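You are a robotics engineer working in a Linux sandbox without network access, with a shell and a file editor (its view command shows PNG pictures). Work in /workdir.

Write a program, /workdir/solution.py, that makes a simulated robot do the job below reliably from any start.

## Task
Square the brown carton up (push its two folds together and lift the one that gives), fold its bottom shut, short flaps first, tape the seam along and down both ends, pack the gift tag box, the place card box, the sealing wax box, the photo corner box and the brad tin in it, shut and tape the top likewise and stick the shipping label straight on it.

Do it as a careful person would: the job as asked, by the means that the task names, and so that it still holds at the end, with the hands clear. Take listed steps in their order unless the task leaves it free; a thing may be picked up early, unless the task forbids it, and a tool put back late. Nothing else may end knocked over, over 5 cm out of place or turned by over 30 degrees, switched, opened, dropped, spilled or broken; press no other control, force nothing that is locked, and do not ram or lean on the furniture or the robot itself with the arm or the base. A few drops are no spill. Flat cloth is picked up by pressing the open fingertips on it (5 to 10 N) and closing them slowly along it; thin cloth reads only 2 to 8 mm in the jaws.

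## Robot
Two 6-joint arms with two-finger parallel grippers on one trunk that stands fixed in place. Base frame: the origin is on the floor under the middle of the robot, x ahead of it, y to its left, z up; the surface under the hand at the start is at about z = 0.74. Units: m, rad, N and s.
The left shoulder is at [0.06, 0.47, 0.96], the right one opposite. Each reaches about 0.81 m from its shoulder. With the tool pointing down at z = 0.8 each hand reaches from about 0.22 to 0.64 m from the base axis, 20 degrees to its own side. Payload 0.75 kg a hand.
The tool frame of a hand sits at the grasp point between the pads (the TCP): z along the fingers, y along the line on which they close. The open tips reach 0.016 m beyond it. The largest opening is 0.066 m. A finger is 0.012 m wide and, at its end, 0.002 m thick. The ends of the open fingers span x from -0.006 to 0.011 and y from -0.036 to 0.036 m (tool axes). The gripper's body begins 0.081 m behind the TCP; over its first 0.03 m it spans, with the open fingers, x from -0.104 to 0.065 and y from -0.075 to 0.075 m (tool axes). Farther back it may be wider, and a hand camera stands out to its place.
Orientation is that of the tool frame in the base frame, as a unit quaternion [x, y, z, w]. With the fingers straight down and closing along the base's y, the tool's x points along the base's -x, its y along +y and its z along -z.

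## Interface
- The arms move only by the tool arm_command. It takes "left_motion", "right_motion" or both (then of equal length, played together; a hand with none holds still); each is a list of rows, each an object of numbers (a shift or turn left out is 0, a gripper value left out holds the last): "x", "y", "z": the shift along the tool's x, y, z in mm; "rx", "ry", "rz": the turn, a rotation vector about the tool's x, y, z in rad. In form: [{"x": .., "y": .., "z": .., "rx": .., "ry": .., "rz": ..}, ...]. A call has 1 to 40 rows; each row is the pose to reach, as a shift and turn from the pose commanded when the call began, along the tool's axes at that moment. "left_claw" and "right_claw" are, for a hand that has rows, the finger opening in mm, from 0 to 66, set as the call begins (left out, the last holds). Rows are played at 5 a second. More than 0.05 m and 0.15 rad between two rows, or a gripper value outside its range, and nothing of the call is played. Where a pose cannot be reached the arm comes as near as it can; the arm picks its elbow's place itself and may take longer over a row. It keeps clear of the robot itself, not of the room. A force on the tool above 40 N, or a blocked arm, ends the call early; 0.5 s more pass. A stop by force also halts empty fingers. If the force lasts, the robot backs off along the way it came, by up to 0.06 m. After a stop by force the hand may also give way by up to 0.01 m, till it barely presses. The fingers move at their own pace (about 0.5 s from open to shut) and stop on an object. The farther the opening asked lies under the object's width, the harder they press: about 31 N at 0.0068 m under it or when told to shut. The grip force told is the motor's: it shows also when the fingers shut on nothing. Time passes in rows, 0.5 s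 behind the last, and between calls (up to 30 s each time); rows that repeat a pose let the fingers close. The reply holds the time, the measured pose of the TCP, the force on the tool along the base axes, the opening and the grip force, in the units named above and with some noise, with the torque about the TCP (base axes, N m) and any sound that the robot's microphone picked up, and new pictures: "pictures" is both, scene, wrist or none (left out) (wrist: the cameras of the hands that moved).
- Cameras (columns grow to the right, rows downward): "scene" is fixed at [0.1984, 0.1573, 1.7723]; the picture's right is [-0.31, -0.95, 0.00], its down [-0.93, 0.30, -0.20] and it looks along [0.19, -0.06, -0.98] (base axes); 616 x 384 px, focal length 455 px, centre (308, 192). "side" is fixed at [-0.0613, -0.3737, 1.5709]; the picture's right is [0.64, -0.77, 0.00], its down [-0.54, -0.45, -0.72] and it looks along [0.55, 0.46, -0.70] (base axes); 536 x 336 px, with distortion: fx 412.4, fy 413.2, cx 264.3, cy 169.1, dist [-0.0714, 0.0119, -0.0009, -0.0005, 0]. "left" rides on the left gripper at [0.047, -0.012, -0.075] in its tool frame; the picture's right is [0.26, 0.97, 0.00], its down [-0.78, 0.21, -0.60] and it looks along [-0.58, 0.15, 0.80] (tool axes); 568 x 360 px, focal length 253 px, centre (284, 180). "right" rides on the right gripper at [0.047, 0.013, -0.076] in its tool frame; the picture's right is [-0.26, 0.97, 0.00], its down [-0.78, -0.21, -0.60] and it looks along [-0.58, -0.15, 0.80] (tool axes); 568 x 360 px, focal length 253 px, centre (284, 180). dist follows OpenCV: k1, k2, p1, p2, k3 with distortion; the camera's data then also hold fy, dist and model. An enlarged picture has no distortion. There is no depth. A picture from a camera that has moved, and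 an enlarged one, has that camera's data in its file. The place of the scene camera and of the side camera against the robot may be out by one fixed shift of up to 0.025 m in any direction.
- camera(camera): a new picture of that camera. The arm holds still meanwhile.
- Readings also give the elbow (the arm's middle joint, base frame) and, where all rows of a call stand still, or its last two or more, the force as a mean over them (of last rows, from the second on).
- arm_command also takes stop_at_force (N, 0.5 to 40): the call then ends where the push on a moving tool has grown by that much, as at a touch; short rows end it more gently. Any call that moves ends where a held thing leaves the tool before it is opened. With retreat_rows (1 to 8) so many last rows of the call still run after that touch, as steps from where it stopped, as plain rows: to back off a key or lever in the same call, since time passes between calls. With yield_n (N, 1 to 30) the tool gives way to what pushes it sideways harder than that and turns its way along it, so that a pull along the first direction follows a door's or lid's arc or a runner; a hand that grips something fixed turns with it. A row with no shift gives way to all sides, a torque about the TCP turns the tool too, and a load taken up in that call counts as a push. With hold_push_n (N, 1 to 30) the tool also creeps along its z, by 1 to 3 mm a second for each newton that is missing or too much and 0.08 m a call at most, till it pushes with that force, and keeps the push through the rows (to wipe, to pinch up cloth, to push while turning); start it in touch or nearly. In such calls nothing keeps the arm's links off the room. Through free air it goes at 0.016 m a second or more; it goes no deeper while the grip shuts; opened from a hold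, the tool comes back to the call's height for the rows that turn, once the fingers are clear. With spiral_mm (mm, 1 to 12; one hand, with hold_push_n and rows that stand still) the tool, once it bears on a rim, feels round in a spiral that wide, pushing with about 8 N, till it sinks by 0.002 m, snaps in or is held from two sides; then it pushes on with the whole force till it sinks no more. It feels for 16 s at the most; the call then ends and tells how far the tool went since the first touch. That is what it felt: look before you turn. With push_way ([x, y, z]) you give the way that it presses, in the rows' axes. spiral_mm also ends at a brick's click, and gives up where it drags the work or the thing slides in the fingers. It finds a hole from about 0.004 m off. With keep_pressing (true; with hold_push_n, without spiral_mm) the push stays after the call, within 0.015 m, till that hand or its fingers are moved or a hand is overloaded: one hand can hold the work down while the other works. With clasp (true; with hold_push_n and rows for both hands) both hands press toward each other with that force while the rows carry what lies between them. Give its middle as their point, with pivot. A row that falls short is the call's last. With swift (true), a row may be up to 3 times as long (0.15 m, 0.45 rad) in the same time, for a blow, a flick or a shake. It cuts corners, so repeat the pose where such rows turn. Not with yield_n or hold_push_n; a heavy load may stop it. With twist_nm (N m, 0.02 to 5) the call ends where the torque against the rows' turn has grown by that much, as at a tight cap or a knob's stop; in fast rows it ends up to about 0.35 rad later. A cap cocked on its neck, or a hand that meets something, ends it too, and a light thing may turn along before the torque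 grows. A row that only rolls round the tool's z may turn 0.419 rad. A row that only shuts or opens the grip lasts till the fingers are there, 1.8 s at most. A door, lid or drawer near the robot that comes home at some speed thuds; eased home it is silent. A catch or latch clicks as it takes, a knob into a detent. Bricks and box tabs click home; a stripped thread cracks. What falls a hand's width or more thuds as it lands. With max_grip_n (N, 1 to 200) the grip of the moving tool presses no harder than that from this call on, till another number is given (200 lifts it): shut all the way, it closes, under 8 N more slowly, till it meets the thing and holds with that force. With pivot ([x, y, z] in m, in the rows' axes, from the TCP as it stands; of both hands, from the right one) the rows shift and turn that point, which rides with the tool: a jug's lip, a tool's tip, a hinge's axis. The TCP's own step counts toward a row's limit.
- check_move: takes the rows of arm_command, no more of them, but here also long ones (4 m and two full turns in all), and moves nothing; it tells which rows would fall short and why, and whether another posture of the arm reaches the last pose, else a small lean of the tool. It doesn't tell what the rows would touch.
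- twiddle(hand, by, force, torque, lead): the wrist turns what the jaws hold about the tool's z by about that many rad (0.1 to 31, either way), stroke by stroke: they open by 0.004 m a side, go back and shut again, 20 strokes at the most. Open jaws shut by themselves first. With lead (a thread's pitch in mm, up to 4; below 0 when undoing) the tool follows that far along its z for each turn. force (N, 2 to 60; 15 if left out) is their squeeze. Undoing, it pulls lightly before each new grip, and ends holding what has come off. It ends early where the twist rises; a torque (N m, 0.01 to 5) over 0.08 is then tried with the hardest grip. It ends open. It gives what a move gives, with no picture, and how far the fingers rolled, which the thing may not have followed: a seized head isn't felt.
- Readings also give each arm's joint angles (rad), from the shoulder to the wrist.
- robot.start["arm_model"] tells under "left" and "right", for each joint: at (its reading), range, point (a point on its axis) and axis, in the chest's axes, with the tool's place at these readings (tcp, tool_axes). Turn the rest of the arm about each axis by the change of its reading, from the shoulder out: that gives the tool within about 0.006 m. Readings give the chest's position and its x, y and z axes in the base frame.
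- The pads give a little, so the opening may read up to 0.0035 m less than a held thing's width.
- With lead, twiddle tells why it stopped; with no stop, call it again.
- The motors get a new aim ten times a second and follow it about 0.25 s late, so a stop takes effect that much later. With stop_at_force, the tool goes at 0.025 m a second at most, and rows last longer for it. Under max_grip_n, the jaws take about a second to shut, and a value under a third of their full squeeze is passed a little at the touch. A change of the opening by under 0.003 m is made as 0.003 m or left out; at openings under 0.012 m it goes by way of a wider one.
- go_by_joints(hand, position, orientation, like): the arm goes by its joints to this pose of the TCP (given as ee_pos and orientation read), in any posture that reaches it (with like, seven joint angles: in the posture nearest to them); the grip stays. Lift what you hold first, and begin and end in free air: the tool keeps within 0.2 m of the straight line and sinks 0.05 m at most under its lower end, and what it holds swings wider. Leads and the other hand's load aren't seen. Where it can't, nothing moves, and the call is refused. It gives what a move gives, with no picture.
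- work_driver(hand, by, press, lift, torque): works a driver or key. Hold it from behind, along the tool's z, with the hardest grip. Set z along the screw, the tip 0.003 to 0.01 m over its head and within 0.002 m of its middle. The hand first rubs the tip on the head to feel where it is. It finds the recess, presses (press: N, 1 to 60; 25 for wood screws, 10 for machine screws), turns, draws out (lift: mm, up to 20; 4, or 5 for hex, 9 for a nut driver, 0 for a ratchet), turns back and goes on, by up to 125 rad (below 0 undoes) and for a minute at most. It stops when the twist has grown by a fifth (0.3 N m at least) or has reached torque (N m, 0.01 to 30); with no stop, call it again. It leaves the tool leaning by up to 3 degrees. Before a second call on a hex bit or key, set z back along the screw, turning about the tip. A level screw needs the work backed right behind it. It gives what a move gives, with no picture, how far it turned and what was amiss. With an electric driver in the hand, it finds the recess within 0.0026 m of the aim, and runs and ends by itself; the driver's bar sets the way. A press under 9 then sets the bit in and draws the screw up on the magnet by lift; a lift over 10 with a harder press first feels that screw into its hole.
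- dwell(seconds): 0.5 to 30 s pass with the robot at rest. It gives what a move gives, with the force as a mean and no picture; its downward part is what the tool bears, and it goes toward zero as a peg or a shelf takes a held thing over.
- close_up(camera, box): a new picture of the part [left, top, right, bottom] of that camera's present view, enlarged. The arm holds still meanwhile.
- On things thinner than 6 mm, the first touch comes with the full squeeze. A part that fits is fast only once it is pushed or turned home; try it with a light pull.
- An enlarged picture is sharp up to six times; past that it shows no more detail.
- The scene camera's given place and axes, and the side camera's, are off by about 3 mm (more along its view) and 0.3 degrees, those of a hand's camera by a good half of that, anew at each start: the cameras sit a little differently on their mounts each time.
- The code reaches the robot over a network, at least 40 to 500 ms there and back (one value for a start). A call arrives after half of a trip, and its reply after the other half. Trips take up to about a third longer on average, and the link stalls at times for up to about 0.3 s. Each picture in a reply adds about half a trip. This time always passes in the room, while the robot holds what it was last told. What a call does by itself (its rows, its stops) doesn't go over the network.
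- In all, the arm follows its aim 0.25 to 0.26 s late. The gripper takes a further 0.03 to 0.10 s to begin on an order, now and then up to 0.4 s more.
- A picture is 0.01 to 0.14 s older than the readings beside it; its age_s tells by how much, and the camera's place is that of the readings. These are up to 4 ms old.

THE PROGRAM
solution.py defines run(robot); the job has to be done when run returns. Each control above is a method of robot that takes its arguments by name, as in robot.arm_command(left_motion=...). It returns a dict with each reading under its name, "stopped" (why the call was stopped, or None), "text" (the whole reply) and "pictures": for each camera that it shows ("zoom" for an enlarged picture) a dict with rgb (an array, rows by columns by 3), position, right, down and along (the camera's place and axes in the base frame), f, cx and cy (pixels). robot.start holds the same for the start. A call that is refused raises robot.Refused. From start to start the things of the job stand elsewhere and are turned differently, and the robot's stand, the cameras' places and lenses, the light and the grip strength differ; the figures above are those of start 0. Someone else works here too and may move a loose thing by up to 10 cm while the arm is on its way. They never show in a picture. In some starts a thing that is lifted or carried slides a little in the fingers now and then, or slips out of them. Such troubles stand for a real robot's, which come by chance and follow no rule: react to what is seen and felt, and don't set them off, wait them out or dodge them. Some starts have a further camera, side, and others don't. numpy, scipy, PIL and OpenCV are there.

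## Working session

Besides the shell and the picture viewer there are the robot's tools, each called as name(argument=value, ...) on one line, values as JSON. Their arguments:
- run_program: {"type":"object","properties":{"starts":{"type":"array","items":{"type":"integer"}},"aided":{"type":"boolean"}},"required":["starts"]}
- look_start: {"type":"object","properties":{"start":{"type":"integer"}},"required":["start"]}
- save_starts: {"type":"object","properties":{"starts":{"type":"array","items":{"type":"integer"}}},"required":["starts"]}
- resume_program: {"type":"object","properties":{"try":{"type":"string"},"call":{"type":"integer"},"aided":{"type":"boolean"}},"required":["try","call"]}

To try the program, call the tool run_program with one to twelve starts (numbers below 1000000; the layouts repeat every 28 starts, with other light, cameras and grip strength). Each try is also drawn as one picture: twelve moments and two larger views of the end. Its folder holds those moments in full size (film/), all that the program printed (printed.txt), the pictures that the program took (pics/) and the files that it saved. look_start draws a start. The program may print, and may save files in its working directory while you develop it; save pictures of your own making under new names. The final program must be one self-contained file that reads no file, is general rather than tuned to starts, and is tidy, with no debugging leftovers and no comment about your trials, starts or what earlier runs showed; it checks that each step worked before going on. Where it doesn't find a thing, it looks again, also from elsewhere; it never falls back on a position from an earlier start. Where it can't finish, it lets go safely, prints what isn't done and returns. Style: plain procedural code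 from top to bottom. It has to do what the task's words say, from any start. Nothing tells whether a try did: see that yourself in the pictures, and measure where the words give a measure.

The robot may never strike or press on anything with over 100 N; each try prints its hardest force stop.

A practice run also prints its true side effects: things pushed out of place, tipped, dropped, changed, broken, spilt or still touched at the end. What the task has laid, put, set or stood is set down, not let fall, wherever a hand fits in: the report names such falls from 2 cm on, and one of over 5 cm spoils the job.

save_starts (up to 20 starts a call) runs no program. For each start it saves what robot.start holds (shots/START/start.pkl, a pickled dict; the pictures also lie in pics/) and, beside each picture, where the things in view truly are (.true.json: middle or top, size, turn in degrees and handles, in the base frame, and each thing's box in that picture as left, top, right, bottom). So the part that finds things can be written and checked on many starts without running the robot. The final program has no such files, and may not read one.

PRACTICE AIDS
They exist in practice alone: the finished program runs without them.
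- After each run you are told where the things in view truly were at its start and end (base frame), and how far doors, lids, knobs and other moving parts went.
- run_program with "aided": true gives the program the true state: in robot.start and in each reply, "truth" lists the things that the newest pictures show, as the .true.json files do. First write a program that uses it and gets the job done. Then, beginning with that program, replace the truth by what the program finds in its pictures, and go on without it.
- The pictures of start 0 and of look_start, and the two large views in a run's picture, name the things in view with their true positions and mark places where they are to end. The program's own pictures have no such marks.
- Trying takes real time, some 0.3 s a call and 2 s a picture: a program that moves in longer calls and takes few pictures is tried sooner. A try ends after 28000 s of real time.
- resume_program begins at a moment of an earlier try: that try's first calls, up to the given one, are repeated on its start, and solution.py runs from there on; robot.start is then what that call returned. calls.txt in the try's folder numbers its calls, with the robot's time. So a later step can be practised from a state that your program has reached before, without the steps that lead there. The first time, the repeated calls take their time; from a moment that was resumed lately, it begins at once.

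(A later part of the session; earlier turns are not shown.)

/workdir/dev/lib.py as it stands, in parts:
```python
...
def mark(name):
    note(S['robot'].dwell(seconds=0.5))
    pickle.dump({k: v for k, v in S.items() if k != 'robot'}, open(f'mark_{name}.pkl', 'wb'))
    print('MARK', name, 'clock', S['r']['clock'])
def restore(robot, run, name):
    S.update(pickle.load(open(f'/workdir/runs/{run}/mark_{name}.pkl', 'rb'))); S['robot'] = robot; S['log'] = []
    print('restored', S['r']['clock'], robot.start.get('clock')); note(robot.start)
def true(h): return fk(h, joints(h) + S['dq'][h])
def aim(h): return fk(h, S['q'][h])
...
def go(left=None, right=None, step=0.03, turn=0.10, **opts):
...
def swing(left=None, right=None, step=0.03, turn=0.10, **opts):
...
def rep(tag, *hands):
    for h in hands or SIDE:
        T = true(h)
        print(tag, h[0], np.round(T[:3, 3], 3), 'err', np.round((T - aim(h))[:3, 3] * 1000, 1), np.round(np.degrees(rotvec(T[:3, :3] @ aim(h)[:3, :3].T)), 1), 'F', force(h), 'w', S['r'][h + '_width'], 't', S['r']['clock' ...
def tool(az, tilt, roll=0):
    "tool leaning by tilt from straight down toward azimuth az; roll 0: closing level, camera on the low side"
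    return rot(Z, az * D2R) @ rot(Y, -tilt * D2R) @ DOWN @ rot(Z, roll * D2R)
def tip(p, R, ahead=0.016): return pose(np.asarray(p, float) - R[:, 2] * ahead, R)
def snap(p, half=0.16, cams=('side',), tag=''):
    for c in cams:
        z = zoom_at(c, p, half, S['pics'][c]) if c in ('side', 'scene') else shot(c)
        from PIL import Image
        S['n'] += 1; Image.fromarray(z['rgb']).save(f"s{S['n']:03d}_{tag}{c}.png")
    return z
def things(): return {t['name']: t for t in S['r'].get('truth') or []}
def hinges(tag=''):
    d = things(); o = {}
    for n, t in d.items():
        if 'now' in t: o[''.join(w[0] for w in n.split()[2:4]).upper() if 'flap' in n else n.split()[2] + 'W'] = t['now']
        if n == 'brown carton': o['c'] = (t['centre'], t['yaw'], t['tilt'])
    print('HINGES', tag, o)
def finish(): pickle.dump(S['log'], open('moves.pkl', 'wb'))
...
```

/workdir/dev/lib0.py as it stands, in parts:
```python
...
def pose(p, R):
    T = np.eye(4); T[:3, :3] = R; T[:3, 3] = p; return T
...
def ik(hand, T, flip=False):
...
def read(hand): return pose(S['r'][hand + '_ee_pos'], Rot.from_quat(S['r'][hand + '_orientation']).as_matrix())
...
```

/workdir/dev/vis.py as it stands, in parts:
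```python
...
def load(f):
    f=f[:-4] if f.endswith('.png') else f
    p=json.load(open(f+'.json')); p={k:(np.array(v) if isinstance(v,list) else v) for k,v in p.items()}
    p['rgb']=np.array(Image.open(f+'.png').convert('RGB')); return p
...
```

```bash
cd /workdir; ls; ls runs; cat dev/lib0.py
```

```text
__pycache__
dev
mk
pics
runs
shots
solution.py
start0
tmp
003_start5
004_start5
005_start13
005_start5
006_start5
007_start5
008_start5
009_start5
010_start5
011_start13
011_start5
012_start5
013_start5
014_start5
import numpy as np, json, pickle, os
import cv2
from scipy.spatial.transform import Rotation as Rot
np.set_printoptions(precision=4, suppress=True, linewidth=200)
S = {}
SIDE = {'left': 1, 'right': -1}
X, Y, Z = np.eye(3)
LIM = np.array([[-3.054, 3.054], [-1.815, 1.221], [0.035, 3.106], [-3.054, 3.054], [-1.832, 2.199], [-3.054, 3.054]])
R0 = np.array([[0, 0, 1.], [0, 1, 0], [-1, 0, 0]])
def rot(axis, a): return Rot.from_rotvec(np.asarray(axis, float) * a).as_matrix()
def unit(v): v = np.asarray(v, float); return v / np.linalg.norm(v)
def rotvec(R): return Rot.from_matrix(R).as_rotvec()
def frame(z, x):
    z = unit(z); x = unit(np.asarray(x, float) - z * (z @ x)); return np.c_[x, np.cross(z, x), z]
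def pose(p, R):
    T = np.eye(4); T[:3, :3] = R; T[:3, 3] = p; return T
def inv(T): return pose(-T[:3, :3].T @ T[:3, 3], T[:3, :3].T)
def fk(hand, q):
    m = -SIDE[hand]
    A = rot(Z, m * q[0]); sh = np.array([0.06, 0.47 * SIDE[hand], 0.96])
    e = sh + A @ rot(Y, q[1] - 1.3748) @ X * 0.3058
    B = A @ rot(Y, q[1] + q[2] - np.pi / 2)
    w = e + B @ X * 0.3
    R = B @ rot(X, m * q[3]) @ rot(Y, q[4]) @ rot(X, m * q[5]) @ R0
    return pose(w + R[:, 2] * 0.1998, R)
def ik(hand, T, flip=False):
    m = -SIDE[hand]
    d = T[:3, 3] - T[:3, 2] * 0.1998 - np.array([0.06, 0.47 * SIDE[hand], 0.96])
    yaw = np.arctan2(d[1], d[0]); r = np.linalg.norm(d); el = np.arctan2(d[2], np.hypot(d[0], d[1]))
    if r > 0.6057 or r < 0.02: return None
    a = np.arccos((0.3058 ** 2 + r * r - 0.09) / (2 * 0.3058 * r)); b = np.arccos((0.09 + r * r - 0.3058 ** 2) / (0.6 * r))
    q1 = 1.3748 - (el + a); q2 = np.pi / 2 - (el - b) - q1
    M = (rot(Z, yaw) @ rot(Y, q1 + q2 - np.pi / 2)).T @ T[:3, :3] @ R0.T
    s = -1 if flip else 1
    q4 = s * np.arccos(np.clip(M[0, 0], -1, 1))
    q3 = np.arctan2(s * M[1, 0], -s * M[2, 0]); q5 = np.arctan2(s * M[0, 1], s * M[0, 2])
    return np.array([m * yaw, q1, q2, m * q3, q4, m * q5])
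def margin(q): return -9 if q is None else min((q - LIM[:, 0]).min(), (LIM[:, 1] - q).min())
def note(r):
    S['r'] = dict(S.get('r', {}), **r); return r
def joints(hand): return np.delete(np.array(S['r'][hand + '_joint angles']), 2)
def read(hand): return pose(S['r'][hand + '_ee_pos'], Rot.from_quat(S['r'][hand + '_orientation']).as_matrix())
def force(hand): return np.array(S['r'][hand + '_wrist_force'])
def begin(robot):
    S['robot'] = robot; note(robot.start)
    S['cmd'] = {h: read(h) for h in SIDE}
def between(A, B, t):
    return pose(A[:3, 3] + t * (B[:3, 3] - A[:3, 3]), A[:3, :3] @ rot(rotvec(A[:3, :3].T @ B[:3, :3]), t))
def row(A, B):
    D = inv(A) @ B
    return dict(zip(('x', 'y', 'z', 'rx', 'ry', 'rz'), [float(v) for v in np.r_[D[:3, 3] * 1000, rotvec(D[:3, :3])]]))
def move(left=None, right=None, step=0.03, turn=0.12, hold=0, **opts):
    ways = {h: ([w] if isinstance(w, np.ndarray) else list(w)) for h, w in (('left', left), ('right', right)) if w is not None}
    n = max(len(w) for w in ways.values())
    ways = {h: [S['cmd'][h]] + w + [w[-1]] * (n - len(w)) for h, w in ways.items()}
    dense = {h: [] for h in ways}
    for i in range(n):
        k = 1
        for w in ways.values():
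            D = inv(w[i]) @ w[i + 1]
            k = max(k, int(np.ceil(max(np.linalg.norm(D[:3, 3]) / step, np.linalg.norm(rotvec(D[:3, :3])) / turn) - 1e-6)))
        for h, w in ways.items():
            dense[h] += [between(w[i], w[i + 1], (j + 1) / k) for j in range(k)]
    for h in dense: dense[h] += [dense[h][-1]] * hold
    total = len(next(iter(dense.values())))
    for a in range(0, total, 40):
        args = {h + '_motion': [row(S['cmd'][h], T) for T in d[a:a + 40]] for h, d in dense.items()}
        r = note(S['robot'].arm_command(**args, **opts))
        for h, d in dense.items(): S['cmd'][h] = read(h) if r['stopped'] else d[a:a + 40][-1]
        if r['stopped']:
            print('STOPPED', r['stopped']); break
    return r
def jump(hand, T, flip=False):
    q = ik(hand, T, flip)
    kw = {} if q is None else dict(like=[float(v) for v in np.insert(q, 2, 0)])
    r = note(S['robot'].go_by_joints(hand=hand, position=[float(v) for v in T[:3, 3]], orientation=[float(v) for v in Rot.from_matrix(T[:3, :3]).as_quat()], **kw))
    S['cmd'][hand] = T.copy()
    if r['stopped']: print('STOPPED', r['stopped']); S['cmd'][hand] = read(hand)
    return r
def project(pic, p):
    d = np.asarray(p, float) - pic['position']; z = d @ pic['along']
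    return np.stack([pic['cx'] + pic['f'] * (d @ pic['right']) / z, pic['cy'] + pic['f'] * (d @ pic['down']) / z], -1)
def shot(cam): return note(S['robot'].camera(camera=cam))['pictures'][cam]
def zoom(cam, box): return note(S['robot'].close_up(camera=cam, box=[int(b) for b in box]))['pictures']['zoom']
def zoom_at(cam, p, half, pic):
    u = project(pic, p); H, W = pic['rgb'].shape[:2]
    w = half * pic['f'] / ((np.asarray(p) - pic['position']) @ pic['along'])
    return zoom(cam, [max(0, u[0] - w * 1.6), max(0, u[1] - w), min(W, u[0] + w * 1.6), min(H, u[1] + w)])
CAM = {'left': pose([0.047, -0.012, -0.075], frame([-0.58, 0.15, 0.80], [0.26, 0.97, 0])), 'right': pose([0.047, 0.013, -0.076], frame([-0.58, -0.15, 0.80], [-0.26, 0.97, 0]))}
DOWN = frame(-Z, -X)
def report(tag, hand):
    D = inv(S['cmd'][hand]) @ read(hand)
    print(tag, hand, 'pos', read(hand)[:3, 3], 'err mm', np.round((read(hand)[:3, 3] - S['cmd'][hand][:3, 3]) * 1000, 1), 'deg', np.round(np.degrees(rotvec(D[:3, :3])), 1), 'F', force(hand), 'w', S['r'][hand + '_width'], 't', S['r']['clock'])
```

```bash
cd /workdir; cat dev/lib.py; cat solution.py
```

```text
import sys; sys.path.insert(0, '/workdir/dev')
from lib0 import *
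import lib0
D2R = np.pi / 180
SAG = np.array([0, 1.2, 0.25, 0, 0, 0]) * D2R
FRIC = np.array([0.25, 0.95, 0.6, 0.4, 0.4, 0.3]) * D2R
KNOWN = {5: ([0.9,-0.2,0.4,-2.1,1.0,-2.6], [-0.4,0.3,-0.3,0.8,2.7,1.1]), 13: ([0.6,0.2,-0.4,-2,-0.3,-2.1], [-0.1,0.2,-0.7,0.9,0.2,3.4])}
def setup(robot, st=5):
    S['robot'] = robot; note(robot.start)
    S['dq'] = {'right': np.radians(KNOWN[st][0]), 'left': np.radians(KNOWN[st][1])}
    S['cmd'] = {h: read(h) for h in SIDE}
    S['q'] = {h: joints(h) + S['dq'][h] for h in SIDE}
    S['play'] = {h: np.zeros(6) for h in SIDE}; S['bias'] = {h: np.zeros(6) for h in SIDE}
    S['pics'] = {c: dict(p) for c, p in robot.start['pictures'].items()}
    S['log'] = []; S['n'] = 0
def mark(name):
    note(S['robot'].dwell(seconds=0.5))
    pickle.dump({k: v for k, v in S.items() if k != 'robot'}, open(f'mark_{name}.pkl', 'wb'))
    print('MARK', name, 'clock', S['r']['clock'])
def restore(robot, run, name):
    S.update(pickle.load(open(f'/workdir/runs/{run}/mark_{name}.pkl', 'rb'))); S['robot'] = robot; S['log'] = []
    print('restored', S['r']['clock'], robot.start.get('clock')); note(robot.start)
def true(h): return fk(h, joints(h) + S['dq'][h])
def aim(h): return fk(h, S['q'][h])
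def solve(h, T, near):
    best = None
    for flip in (False, True):
        q = ik(h, T, flip)
        if q is None: raise ValueError(f'out of reach {h} {T[:3,3]} {T[:3,2]}')
        for j in (3, 5): q[j] = near[j] + (q[j] - near[j] + np.pi) % (2 * np.pi) - np.pi
        if best is None or np.abs(q - near).sum() < np.abs(best - near).sum(): best = q
    return best
def command_for(h, q):
    S['play'][h] = np.clip(S['play'][h] + (q - S['q'][h]) / (0.25 * D2R), -1, 1); S['q'][h] = q
    g = 0.3058 * np.cos(1.3748 - q[1])
    sag = np.array([-0.07, 0.8 + 3.0 * g, 0.45, 0.1, 0.05, -0.25]) * D2R
    fric = np.array([0.16, 0.94 + 1.55 * g, 0.48, 0.25, 0.3, 0.22]) * D2R
    return fk(h, q - S['dq'][h] - sag + fric * S['play'][h] + S['bias'][h])
def play(qs, hold=0, **opts):
    qs = {h: list(v) + [v[-1]] * hold for h, v in qs.items()}
    total = len(next(iter(qs.values())))
    for h, v in qs.items():
        m = min(margin(q - S['dq'][h]) for q in v)
        if m < 0.0: print('LIMIT', h, m, min(v, key=margin))
    for a in range(0, total, 40):
        Ts = {h: [command_for(h, q) for q in v[a:a + 40]] for h, v in qs.items()}
        r = note(S['robot'].arm_command(**{h + '_motion': [row(S['cmd'][h], T) for T in v] for h, v in Ts.items()}, **opts))
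        for h in Ts:
            S['cmd'][h] = Ts[h][-1]
            S['log'].append((h, S['q'][h], S['play'][h], S['bias'][h].copy(), joints(h) + S['dq'][h], force(h), r['stopped']))
        extra = [l for l in r['text'].split('\n') if not l.startswith(('clock', 'left_', 'right_', 'chest', 'left joints', 'right joints'))]
        if extra: print('TEXT', r['clock'], extra)
        if r['stopped']:
            print('STOPPED', r['stopped'])
            for h in Ts: S['cmd'][h] = read(h); S['q'][h] = joints(h) + S['dq'][h]; S['play'][h] *= 0
            break
    return r
def go(left=None, right=None, step=0.03, turn=0.10, **opts):
    ways = {h: ([w] if isinstance(w, np.ndarray) else list(w)) for h, w in (('left', left), ('right', right)) if w is not None}
    n = max(len(w) for w in ways.values())
    ways = {h: [aim(h)] + w + [w[-1]] * (n - len(w)) for h, w in ways.items()}
    qs = {h: [S['q'][h]] for h in ways}
    for i in range(n):
        k = 1
        for w in ways.values():
            D = inv(w[i]) @ w[i + 1]
            k = max(k, int(np.ceil(max(np.linalg.norm(D[:3, 3]) / step, np.linalg.norm(rotvec(D[:3, :3])) / turn) - 1e-6)))
        for h, w in ways.items():
            for j in range(k): qs[h].append(solve(h, between(w[i], w[i + 1], (j + 1) / k), qs[h][-1]))
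    for h, v in qs.items():
        d = np.abs(np.diff(v, axis=0)).max()
        if d > 0.4: print('JOINT JUMP', h, d)
    return play({h: v[1:] for h, v in qs.items()}, **opts)
def best_q(h, T):
    c = [q for q in (ik(h, T, False), ik(h, T, True)) if q is not None]
    if not c: raise ValueError(f'out of reach {h} {T[:3,3]} {T[:3,2]}')
    return min(c, key=lambda q: abs(q[3]) + 100 * (margin(q) < 0))
def swing(left=None, right=None, step=0.03, turn=0.10, **opts):
    ends = {h: (best_q(h, T) if T.ndim == 2 else T) for h, T in (('left', left), ('right', right)) if T is not None}
    n = 1
    while True:
        qs = {h: [S['q'][h] + (q - S['q'][h]) * i / n for i in range(n + 1)] for h, q in ends.items()}
        Ds = [inv(fk(h, a)) @ fk(h, b) for h, v in qs.items() for a, b in zip(v, v[1:])]
        k = max(max(np.linalg.norm(D[:3, 3]) / step, np.linalg.norm(rotvec(D[:3, :3])) / turn) for D in Ds)
        k = max(k, max(np.abs(v[1] - v[0]).max() for v in qs.values()) / 0.2)
        if k <= 1: break
        n = max(n + 1, int(n * k))
    return play({h: v[1:] for h, v in qs.items()}, **opts)
def hop(h, T):
    q = best_q(h, T) if T.ndim == 2 else T
    C = command_for(h, q)
    r = note(S['robot'].go_by_joints(hand=h, position=[float(v) for v in C[:3, 3]], orientation=[float(v) for v in Rot.from_matrix(C[:3, :3]).as_quat()], like=[float(v) for v in np.insert(q, 2, 0)]))
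    S['cmd'][h] = C
    if r['stopped']: print('STOPPED', r['stopped'])
def settle(*hands, n=2, tol=0.0015):
    for _ in range(n):
        bad = [h for h in hands if np.linalg.norm((true(h) - aim(h))[:3, 3]) > tol]
        if not bad: return
        for h in bad:
            e = S['q'][h] - joints(h) - S['dq'][h]; big = np.abs(e) > 0.1 * D2R
            same = big & (e * S['play'][h] > 0)
            S['bias'][h] = S['bias'][h] + np.where(big, e, 0)
            S['play'][h] = np.where(big, np.sign(e), S['play'][h])
        play({h: [S['q'][h]] for h in bad})
def claw(hold=2, **w):
    opts = {k: w.pop(k) for k in ('max_grip_n',) if k in w}
    return play({h: [S['q'][h]] for h in w}, hold=hold, **{h + '_claw': v for h, v in w.items()}, **opts)
def rep(tag, *hands):
    for h in hands or SIDE:
        T = true(h)
        print(tag, h[0], np.round(T[:3, 3], 3), 'err', np.round((T - aim(h))[:3, 3] * 1000, 1), np.round(np.degrees(rotvec(T[:3, :3] @ aim(h)[:3, :3].T)), 1), 'F', force(h), 'w', S['r'][h + '_width'], 't', S['r']['clock'])
def tool(az, tilt, roll=0):
    "tool leaning by tilt from straight down toward azimuth az; roll 0: closing level, camera on the low side"
    return rot(Z, az * D2R) @ rot(Y, -tilt * D2R) @ DOWN @ rot(Z, roll * D2R)
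def tip(p, R, ahead=0.016): return pose(np.asarray(p, float) - R[:, 2] * ahead, R)
def snap(p, half=0.16, cams=('side',), tag=''):
    for c in cams:
        z = zoom_at(c, p, half, S['pics'][c]) if c in ('side', 'scene') else shot(c)
        from PIL import Image
        S['n'] += 1; Image.fromarray(z['rgb']).save(f"s{S['n']:03d}_{tag}{c}.png")
    return z
def things(): return {t['name']: t for t in S['r'].get('truth') or []}
def hinges(tag=''):
    d = things(); o = {}
    for n, t in d.items():
        if 'now' in t: o[''.join(w[0] for w in n.split()[2:4]).upper() if 'flap' in n else n.split()[2] + 'W'] = t['now']
        if n == 'brown carton': o['c'] = (t['centre'], t['yaw'], t['tilt'])
    print('HINGES', tag, o)
def finish(): pickle.dump(S['log'], open('moves.pkl', 'wb'))
PARK = {'left': pose([0.25, 0.6, 1.1], DOWN), 'right': pose([0.25, -0.55, 1.1], DOWN)}
import sys; sys.path.insert(0, '/workdir/dev')
from lib import *
def run(robot):
    restore(robot, '012_start5', 'down')
    c = [0.43, 0.05, 0.82]
    RL = tool(-90, 32, 90); RR = tool(90, 32, -90)
    go(right=tip([0.37, -0.185, 0.84], tool(90, 19, 0)))
    go(right=tip([0.37, -0.185, 0.84], RR))
    go(right=tip([0.37, -0.185, 0.77], RR))
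    # slide the carton away from the gun first
    go(left=tip([0.40, 0.23, 0.745], RL), right=tip([0.385, -0.18, 0.746], RR), step=0.008); rep('a')
    go(right=tip([0.385, -0.15, 0.746], RR), step=0.008); rep('a'); snap(c, 0.2); hinges()
    go(left=tip([0.40, 0.225, 0.740], RL), right=tip([0.385, -0.158, 0.746], RR), step=0.008)
    mark('down')
    for zr in (0.744, 0.746, 0.748):
        cy = things().get('brown carton', {'centre': [0.43, 0.11]})['centre']; y0 = cy[1] - 0.09; x = cy[0] - 0.035
        go(left=tip([x, 0.204 + y0, 0.75], RL), right=tip([x, -0.176 + y0, 0.765], RR), step=0.008)
        go(left=tip([x, 0.204 + y0, 0.739], RL), right=tip([x, -0.176 + y0, zr], RR), step=0.005)
        go(left=tip([x, 0.2 + y0, 0.739], RL), right=tip([x, -0.172 + y0, zr], RR), step=0.005); rep(f'touch {zr}', 'right'); snap(c, 0.2, ('right',))
        d = 0.019
        r = go(left=tip([x - 0.008, 0.2 + y0 - d, 0.738], RL), right=tip([x - 0.008, -0.172 + y0 + d, zr], RR), step=0.005); rep('push')
        r = go(right=tip([x - 0.008, -0.172 + y0 + d + 0.004, zr + 0.02], RR), step=0.003); rep('lift')
        snap(c, 0.2); hinges()
        if things()['brown carton left wall']['now'] > 3: break
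        go(right=tip([x - 0.008, -0.172 + y0 + d, zr], RR), step=0.005)
        go(left=tip([x, 0.206 + y0, 0.742], RL), right=tip([x, -0.178 + y0, zr], RR), step=0.005); snap(c, 0.2)
    finish()
```

View /workdir/start0/pics/000_scene.png

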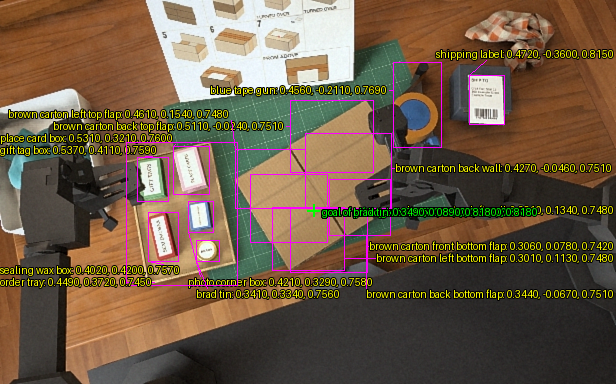

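```bash
cd /workdir; ls runs/014_start5 runs/012_start5 runs/012_start5/pics; cat runs/012_start5/calls.txt | head -20; python3 -c "
import json
d=json.load(open('shots/5/pics/000_scene.true.json'))
for t in (d if isinstance(d,list) else d['things']): print({k:v for k,v in t.items() if k!='box'})
"
```

```text
runs/012_start5:
calls.txt
film
film.png
mark_down.pkl
moves.pkl
pics
printed.txt
s001_side.png
s002_side.png
s003_side.png
s004_side.png
s005_side.png
s006_side.png
s007_side.png
s008_left.png
s009_right.png
solution.py

runs/012_start5/pics:
000_left.json
000_left.png
000_right.json
000_right.png
000_scene.json
000_scene.png
000_side.json
000_side.png
009_zoom.json
009_zoom.png
011_zoom.json
011_zoom.png
013_zoom.json
013_zoom.png
016_zoom.json
016_zoom.png
018_zoom.json
018_zoom.png
019_zoom.json
019_zoom.png
020_zoom.json
020_zoom.png
021_left.json
021_left.png
022_right.json
022_right.png

runs/014_start5:
calls.txt
film
film.png
mark_down.pkl
moves.pkl
pics
printed.txt
s001_side.png
s002_right.png
s003_side.png
s004_side.png
s005_right.png
s006_side.png
s007_side.png
s008_right.png
s009_side.png
s010_side.png
solution.py
1 3.9 s go_by_joints
2 6.3 s go_by_joints
3 8.4 s arm_command
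4 9.9 s arm_command
5 11.2 s dwell
6 13.0 s arm_command
7 13.3 s close_up
8 15.4 s arm_command
9 15.6 s close_up
10 17.6 s arm_command
11 17.9 s close_up
12 20.0 s arm_command
13 20.4 s close_up
14 21.9 s arm_command
15 22.2 s close_up
16 22.7 s close_up
17 23.2 s close_up
18 23.8 s camera
19 24.3 s camera
{'name': 'brown carton', 'centre': [0.43, 0.09, 0.742], 'size': [0.22, 0.096, 0.004], 'yaw': -90.0, 'tilt': 0, 'foot_top_z': [0.74, 0.743]}
{'name': 'gift tag box', 'centre': [0.52, 0.39, 0.759], 'size': [0.052, 0.09, 0.028], 'yaw': -93.0, 'tilt': 0, 'foot_top_z': [0.745, 0.773]}
{'name': 'brown carton inside', 'top': [0.388, 0.09, 0.818], 'size': [0.208, 0.138], 'yaw': -90.0}
{'name': 'place card box', 'centre': [0.52, 0.3, 0.76], 'size': [0.055, 0.095, 0.03], 'yaw': -87.0, 'tilt': 0, 'foot_top_z': [0.745, 0.775]}
{'name': 'sealing wax box', 'centre': [0.385, 0.39, 0.757], 'size': [0.04, 0.1, 0.024], 'yaw': -87.0, 'tilt': 0, 'foot_top_z': [0.745, 0.769]}
{'name': 'photo corner box', 'centre': [0.41, 0.3, 0.758], 'size': [0.045, 0.06, 0.026], 'yaw': -93.0, 'tilt': 0, 'foot_top_z': [0.745, 0.771]}
{'name': 'brad tin', 'centre': [0.33, 0.3, 0.756], 'size': [0.046, 0.046, 0.022], 'yaw': -90.0, 'tilt': 0, 'foot_top_z': [0.745, 0.767]}
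{'name': 'shipping label', 'centre': [0.414, -0.425, 0.815], 'size': [0.076, 0.114, 0.0], 'yaw': -90.0, 'tilt': 0, 'foot_top_z': [0.814, 0.816]}
{'name': 'brown carton back bottom flap', 'centre': [0.344, -0.06, 0.751], 'handles': [[0.314, -0.096, 0.751]], 'moves': 'turns', 'axis': [0.0, -1.0, 0.0], 'pivot': [0.382, -0.06, 0.751], 'now': 0.0, 'shut_open': [90.0, 0.0]}
{'name': 'brown carton back wall', 'centre': [0.43, -0.06, 0.751], 'moves': 'turns', 'axis': [-1.0, 0.0, 0.0], 'pivot': [0.43, -0.17, 0.749], 'now': 178.0, 'shut_open': [90.0, 0.0]}
{'name': 'order tray', 'centre': [0.435, 0.345, 0.745], 'size': [0.2, 0.29, 0.011], 'yaw': -90.0, 'tilt': 0, 'foot_top_z': [0.74, 0.751]}
{'name': 'brown carton front bottom flap', 'centre': [0.344, 0.09, 0.742], 'handles': [[0.314, 0.126, 0.742]], 'moves': 'turns', 'axis': [0.0, 1.0, 0.0], 'pivot': [0.382, 0.09, 0.742], 'now': 0.0, 'shut_open': [90.0, 0.0]}
{'name': 'brown carton back top flap', 'centre': [0.517, -0.06, 0.751], 'handles': [[0.547, -0.06, 0.751]], 'moves': 'turns', 'axis': [0.0, 1.0, 0.0], 'pivot': [0.479, -0.06, 0.751], 'now': 0.0, 'shut_open': [90.0, 0.0]}
{'name': 'brown carton left bottom flap', 'centre': [0.348, 0.125, 0.748], 'handles': [[0.318, 0.101, 0.749]], 'moves': 'turns', 'axis': [0.0, -1.0, 0.03], 'pivot': [0.386, 0.125, 0.748], 'now': 0.0, 'shut_open': [90.0, 0.0]}
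{'name': 'brown carton left wall', 'centre': [0.43, 0.125, 0.748], 'moves': 'turns', 'axis': [-1.0, 0.0, 0.0], 'pivot': [0.43, 0.05, 0.749], 'now': 2.0, 'shut_open': [90.0, 0.0]}
{'name': 'blue tape gun', 'centre': [0.446, -0.265, 0.769], 'size': [0.307, 0.125, 0.058], 'yaw': 0.0, 'tilt': 0, 'foot_top_z': [0.74, 0.798], 'handles': [[0.352, -0.282, 0.769]]}
```

```bash
cd /workdir; python3 - <<'E'
import re
s=open('dev/lib.py').read()
s=s.replace("if m < 0.0: print('LIMIT', h, m, min(v, key=margin))","if m < -0.02: raise ValueError(f'LIMIT {h} {m} {min(v, key=margin)}')")
open('dev/lib.py','w').write(s)
E
python3 - <<'E'
import sys; sys.path.insert(0,'/workdir/dev')
from lib import *
for roll in (90,-90):
    for h,az,y in (('left',-90,0.2),('right',90,-0.17),('right',90,0.0)):
        T=tip([0.385,y,0.746],tool(az,32,roll)); print(h,roll,ik(h,T),ik(h,T,True), T[:3,0])
E
cat > solution.py <<'E'
import sys; sys.path.insert(0, '/workdir/dev')
from lib import *
def run(robot):
    restore(robot, '012_start5', 'down')
    c = [0.43, 0.05, 0.82]
    RL = tool(-90, 32, -90); RR = tool(90, 32, 90)
    go(right=tip([0.37, -0.185, 0.86], tool(90, 19, 0)), left=pose(aim('left')[:3,3]+[0,0,0.1], aim('left')[:3,:3]))
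    swing(right=tip([0.37, -0.185, 0.86], RR), left=tip([0.37, 0.23, 0.86], RL))
    go(right=tip([0.37, -0.185, 0.77], RR), left=tip([0.40, 0.23, 0.77], RL))
    go(left=tip([0.40, 0.23, 0.745], RL), right=tip([0.385, -0.18, 0.746], RR), step=0.008); rep('a')
    go(right=tip([0.385, -0.15, 0.746], RR), step=0.008); rep('a'); snap(c, 0.2); hinges()
    go(left=tip([0.40, 0.228, 0.742], RL), right=tip([0.385, -0.158, 0.746], RR), step=0.008)
    mark('down')
    for zl, zr in ((0.741, 0.744), (0.741, 0.746), (0.742, 0.748)):
        cy = things().get('brown carton', {'centre': [0.43, 0.11]})['centre']; y0 = cy[1] - 0.09; x = cy[0] - 0.02
        go(left=tip([x, 0.204 + y0, 0.75], RL), right=tip([x, -0.176 + y0, 0.765], RR), step=0.008)
        go(left=tip([x, 0.204 + y0, zl], RL), right=tip([x, -0.176 + y0, zr], RR), step=0.005)
        go(left=tip([x, 0.2 + y0, zl], RL), right=tip([x, -0.172 + y0, zr], RR), step=0.005); rep(f'touch {zr}'); snap(c, 0.2, ('right',))
        d = 0.017
        r = go(left=tip([x - 0.008, 0.2 + y0 - d, zl], RL), right=tip([x - 0.008, -0.172 + y0 + d, zr], RR), step=0.005); rep('push')
        r = go(right=tip([x - 0.008, -0.172 + y0 + d + 0.004, zr + 0.02], RR), step=0.003); rep('lift')
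        snap(c, 0.2); hinges()
        if things()['brown carton left wall']['now'] > 3: break
        go(right=tip([x - 0.008, -0.172 + y0 + d, zr], RR), step=0.005)
        go(left=tip([x, 0.206 + y0, 0.742], RL), right=tip([x, -0.178 + y0, zr], RR), step=0.005); snap(c, 0.2)
    finish()
E
```

```text
left 90 [0.4466 0.5424 2.0581 1.1044 0.5646 2.6223] [ 0.4466  0.5424  2.0581 -2.0372 -0.5646 -0.5193] [ 1.  0. -0.]
right 90 [ 0.519   0.5674  2.0004  1.0906  0.5455 -0.4308] [ 0.519   0.5674  2.0004 -2.051  -0.5455  2.7108] [-1.  0. -0.]
right 90 [0.8304 0.7976 1.4933 0.7555 0.5484 0.2344] [ 0.8304  0.7976  1.4933 -2.3861 -0.5484 -2.9072] [-1.  0. -0.]
left -90 [ 0.4466  0.5424  2.0581  1.1044  0.5646 -0.5193] [ 0.4466  0.5424  2.0581 -2.0372 -0.5646  2.6223] [-1. -0. -0.]
right -90 [0.519  0.5674 2.0004 1.0906 0.5455 2.7108] [ 0.519   0.5674  2.0004 -2.051  -0.5455 -0.4308] [ 1. -0. -0.]
right -90 [ 0.8304  0.7976  1.4933  0.7555  0.5484 -2.9072] [ 0.8304  0.7976  1.4933 -2.3861 -0.5484  0.2344] [ 1. -0. -0.]
```

resume_program(try="012_start5", call=5, aided=true)

```text
start 5: the program ran to its end; ended at 65 s after 35 calls; force stops 0; side effects: order carton is still touched; order carton right is still touched; order carton back is still touched; order carton left is still touched; picture: runs/015_start5/film.png
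truly, at the start (base frame, m): brown carton middle [0.43, 0.09, 0.742], turned -90.0 degrees; gift tag box middle [0.52, 0.39, 0.759], turned -93.0 degrees; brown carton inside top [0.388, 0.09, 0.818], turned -90.0 degrees; place card box middle [0.52, 0.3, 0.76], turned -87.0 degrees; sealing wax box middle [0.385, 0.39, 0.757], turned -87.0 degrees; photo corner box middle [0.41, 0.3, 0.758], turned -93.0 degrees; brad tin middle [0.33, 0.3, 0.756], turned -90.0 degrees; shipping label middle [0.414, -0.425, 0.815], turned -90.0 degrees; brown carton back bottom flap middle [0.344, -0.06, 0.751], turned to 0.0 degrees (shut 90.0, open 0.0); brown carton back wall middle [0.43, -0.06, 0.751], turned to 178.0 degrees (shut 90.0, open 0.0); order tray middle [0.435, 0.345, 0.745], turned -90.0 degrees; brown carton front bottom flap middle [0.344, 0.09, 0.742], turned to 0.0 degrees (shut 90.0, open 0.0); brown carton back top flap middle [0.517, -0.06, 0.751], turned to 0.0 degrees (shut 90.0, open 0.0); brown carton left bottom flap middle [0.348, 0.125, 0.748], turned to 0.0 degrees (shut 90.0, open 0.0); brown carton left wall middle [0.43, 0.125, 0.748], turned to 2.0 degrees (shut 90.0, open 0.0); blue tape gun middle [0.446, -0.265, 0.769], turned 0.0 degrees
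truly, at the end (base frame, m): brown carton middle [0.427, 0.099, 0.742], turned -89.0 degrees; gift tag box middle [0.52, 0.39, 0.759], turned -93.0 degrees; brown carton inside top [0.385, 0.098, 0.819], turned -89.0 degrees; place card box middle [0.52, 0.3, 0.76], turned -87.0 degrees; sealing wax box middle [0.385, 0.39, 0.757], turned -87.0 degrees; photo corner box middle [0.41, 0.3, 0.758], turned -93.0 degrees; brad tin middle [0.33, 0.3, 0.756], turned -90.0 degrees; shipping label middle [0.414, -0.425, 0.815], turned -90.0 degrees; brown carton left wall middle [0.427, 0.135, 0.756], turned to 7.5 degrees (shut 90.0, open 0.0); brown carton right wall middle [0.429, -0.086, 0.752], turned to 7.5 degrees (shut 90.0, open 0.0); blue tape gun middle [0.458, -0.244, 0.769], turned -5.0 degrees; brown carton left bottom flap middle [0.344, 0.134, 0.755], turned to -0.0 degrees (shut 90.0, open 0.0); brown carton right bottom flap middle [0.347, -0.086, 0.751], turned to 0.1 degrees (shut 90.0, open 0.0); brown carton back wall middle [0.429, -0.05, 0.765], turned to 172.5 degrees (shut 90.0, open 0.0); brown carton left top flap middle [0.509, 0.136, 0.756], turned to -0.1 degrees (shut 90.0, open 0.0); order tray middle [0.435, 0.345, 0.745], turned -90.0 degrees
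truly, parts that move: brown carton back bottom flap turns from 90 (shut) to 0 (open) degrees: 0 at the start, 0 to 0 on the way, 0 at the end; brown carton back wall turns from 90 (shut) to 0 (open) degrees: 178 at the start, 172.5 to 178 on the way, 172.5 at the end; brown carton front bottom flap turns from 90 (shut) to 0 (open) degrees: 0 at the start, 0 to 0 on the way, 0 at the end; brown carton back top flap turns from 90 (shut) to 0 (open) degrees: 0 at the start, 0 to 0 on the way, 0 at the end; brown carton left bottom flap turns from 90 (shut) to 0 (open) degrees: 0 at the start, 0 to 0 on the way, -0 at the end; brown carton left wall turns from 90 (shut) to 0 (open) degrees: 2 at the start, 2 to 7.5 on the way, 7.5 at the end; brown carton left top flap turns from 90 (shut) to 0 (open) degrees: 0 at the start, -0.1 to 0 on the way, -0.1 at the end; brown carton front top flap turns from 90 (shut) to 0 (open) degrees: 0 at the start, 0 to 0 on the way, 0 at the end
F [-7.1  1.5  5.5] w 0.0 t 25.9
a r [ 0.39  -0.158  0.764] err [5.2 0.  4.4] [ 0.2 -0.9 -0.5] F [-8.1 -7.7 10.6] w 0.0 t 25.9
HINGES  {'c': ([0.437, 0.111, 0.742], -94.0, 0), 'leftW': 2.0, 'LB': 0.0, 'backW': 178.0, 'FB': 0.0, 'BB': 0.0, 'LT': 0.0}
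MARK down clock 29.0
touch 0.744 l [0.418 0.23  0.754] err [ 1.   0.3 -0.5] [-0.2 -0.1  0. ] F [-7.3  4.4  4.7] w 0.0 t 33.6
touch 0.744 r [ 0.427 -0.158  0.773] err [ 9.5  1.4 15.1] [ 0.8 -1.7 -0.6] F [-11.   -9.2  19.7] w 0.0 t 33.6
push l [0.412 0.213 0.754] err [ 2.7  0.1 -0.2] [-0.  -0.1  0.1] F [ 5.3 -1.   0.2] w 0.0 t 35.7
push r [ 0.422 -0.143  0.771] err [13.5 -0.4 13.9] [ 0.7 -2.6 -0. ] F [ -3.6 -10.1  17.8] w 0.0 t 35.7
lift l [0.411 0.212 0.754] err [ 2.2 -0.2 -0.3] [-0.1 -0.   0.2] F [ 3.4  0.2 -0.6] w 0.0 t 38.0
lift r [ 0.412 -0.135  0.781] err [2.8 3.3 3.6] [ 0.3 -0.9  0.2] F [ 5.2  2.4 -9.2] w 0.0 t 38.0
HINGES  {'c': ([0.43, 0.094, 0.742], -90.0, 0), 'rightW': 2.0, 'backW': 178.0, 'leftW': 2.0, 'LB': 0.0, 'BB': 0.0, 'LT': 0.0, 'BT': 0.0}
touch 0.746 l [0.41  0.211 0.754] err [ 1.6  1.1 -0.5] [ 0.1 -0.1  0.2] F [-8.8  5.7  4.5] w 0.0 t 46.8
touch 0.746 r [ 0.409 -0.179  0.76 ] err [1.4 0.4 0.7] [-0.1 -0.1 -0.3] F [-8.3 -7.2  5.4] w 0.0 t 46.8
push l [0.413 0.209 0.754] err [13.  16.3 -0.9] [ 0.6 -0.5  1.7] F [ 0.1 22.6 11.8] w 0.0 t 49.0
push r [ 0.412 -0.179  0.757] err [ 11.9 -16.1  -2.8] [-1.1 -0.6 -1.3] F [ -6.  -22.3   8.9] w 0.0 t 49.0
lift l [0.413 0.208 0.754] err [12.8 15.8 -0.9] [ 0.7 -0.7  1.4] F [-0.6 21.8 11.4] w 0.0 t 51.2
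lift r [ 0.412 -0.178  0.774] err [ 11.8 -19.2  -5.6] [-1.3 -0.7 -0.9] F [  3.9 -19.3  -8.6] w 0.0 t 51.2
HINGES  {'c': ([0.431, 0.092, 0.747], -90.0, 3), 'leftW': 2.0, 'rightW': 2.0, 'RB': -0.0, 'LB': 0.0, 'backW': 178.0, 'LT': 0.0}
touch 0.748 l [0.406 0.217 0.755] err [ 1.5  0.4 -0.8] [ 0.  -0.1  0.4] F [-8.9  6.1  4.6] w 0.0 t 60.1
touch 0.748 r [ 0.407 -0.172  0.763] err [2.4 0.4 1. ] [ 0.1 -0.2 -0.2] F [-7.8 -6.5  5.6] w 0.0 t 60.1
push l [0.409 0.216 0.754] err [11.8 16.6 -1.9] [ 0.9 -0.5  1.2] F [-0.7 23.8 13.2] w 0.0 t 62.3
push r [ 0.409 -0.172  0.761] err [ 11.9 -16.1  -0.7] [-0.7 -0.3 -1.4] F [-10.7 -28.5  17.1] w 0.0 t 62.3
lift l [0.408 0.216 0.753] err [10.9 16.4 -2.4] [ 1.  -0.5  1.2] F [-0.8 23.6 13.1] w 0.0 t 64.5
lift r [ 0.409 -0.17   0.777] err [ 11.7 -18.4  -4.9] [-1.5 -0.5 -1. ] F [  0.1 -19.4  -6.2] w 0.0 t 64.5
HINGES  {'c': ([0.427, 0.099, 0.742], -89.0, 0), 'leftW': 7.4, 'rightW': 7.4, 'LB': -0.0, 'RB': 0.1, 'backW': 172.6, 'LT': -0.1}
```

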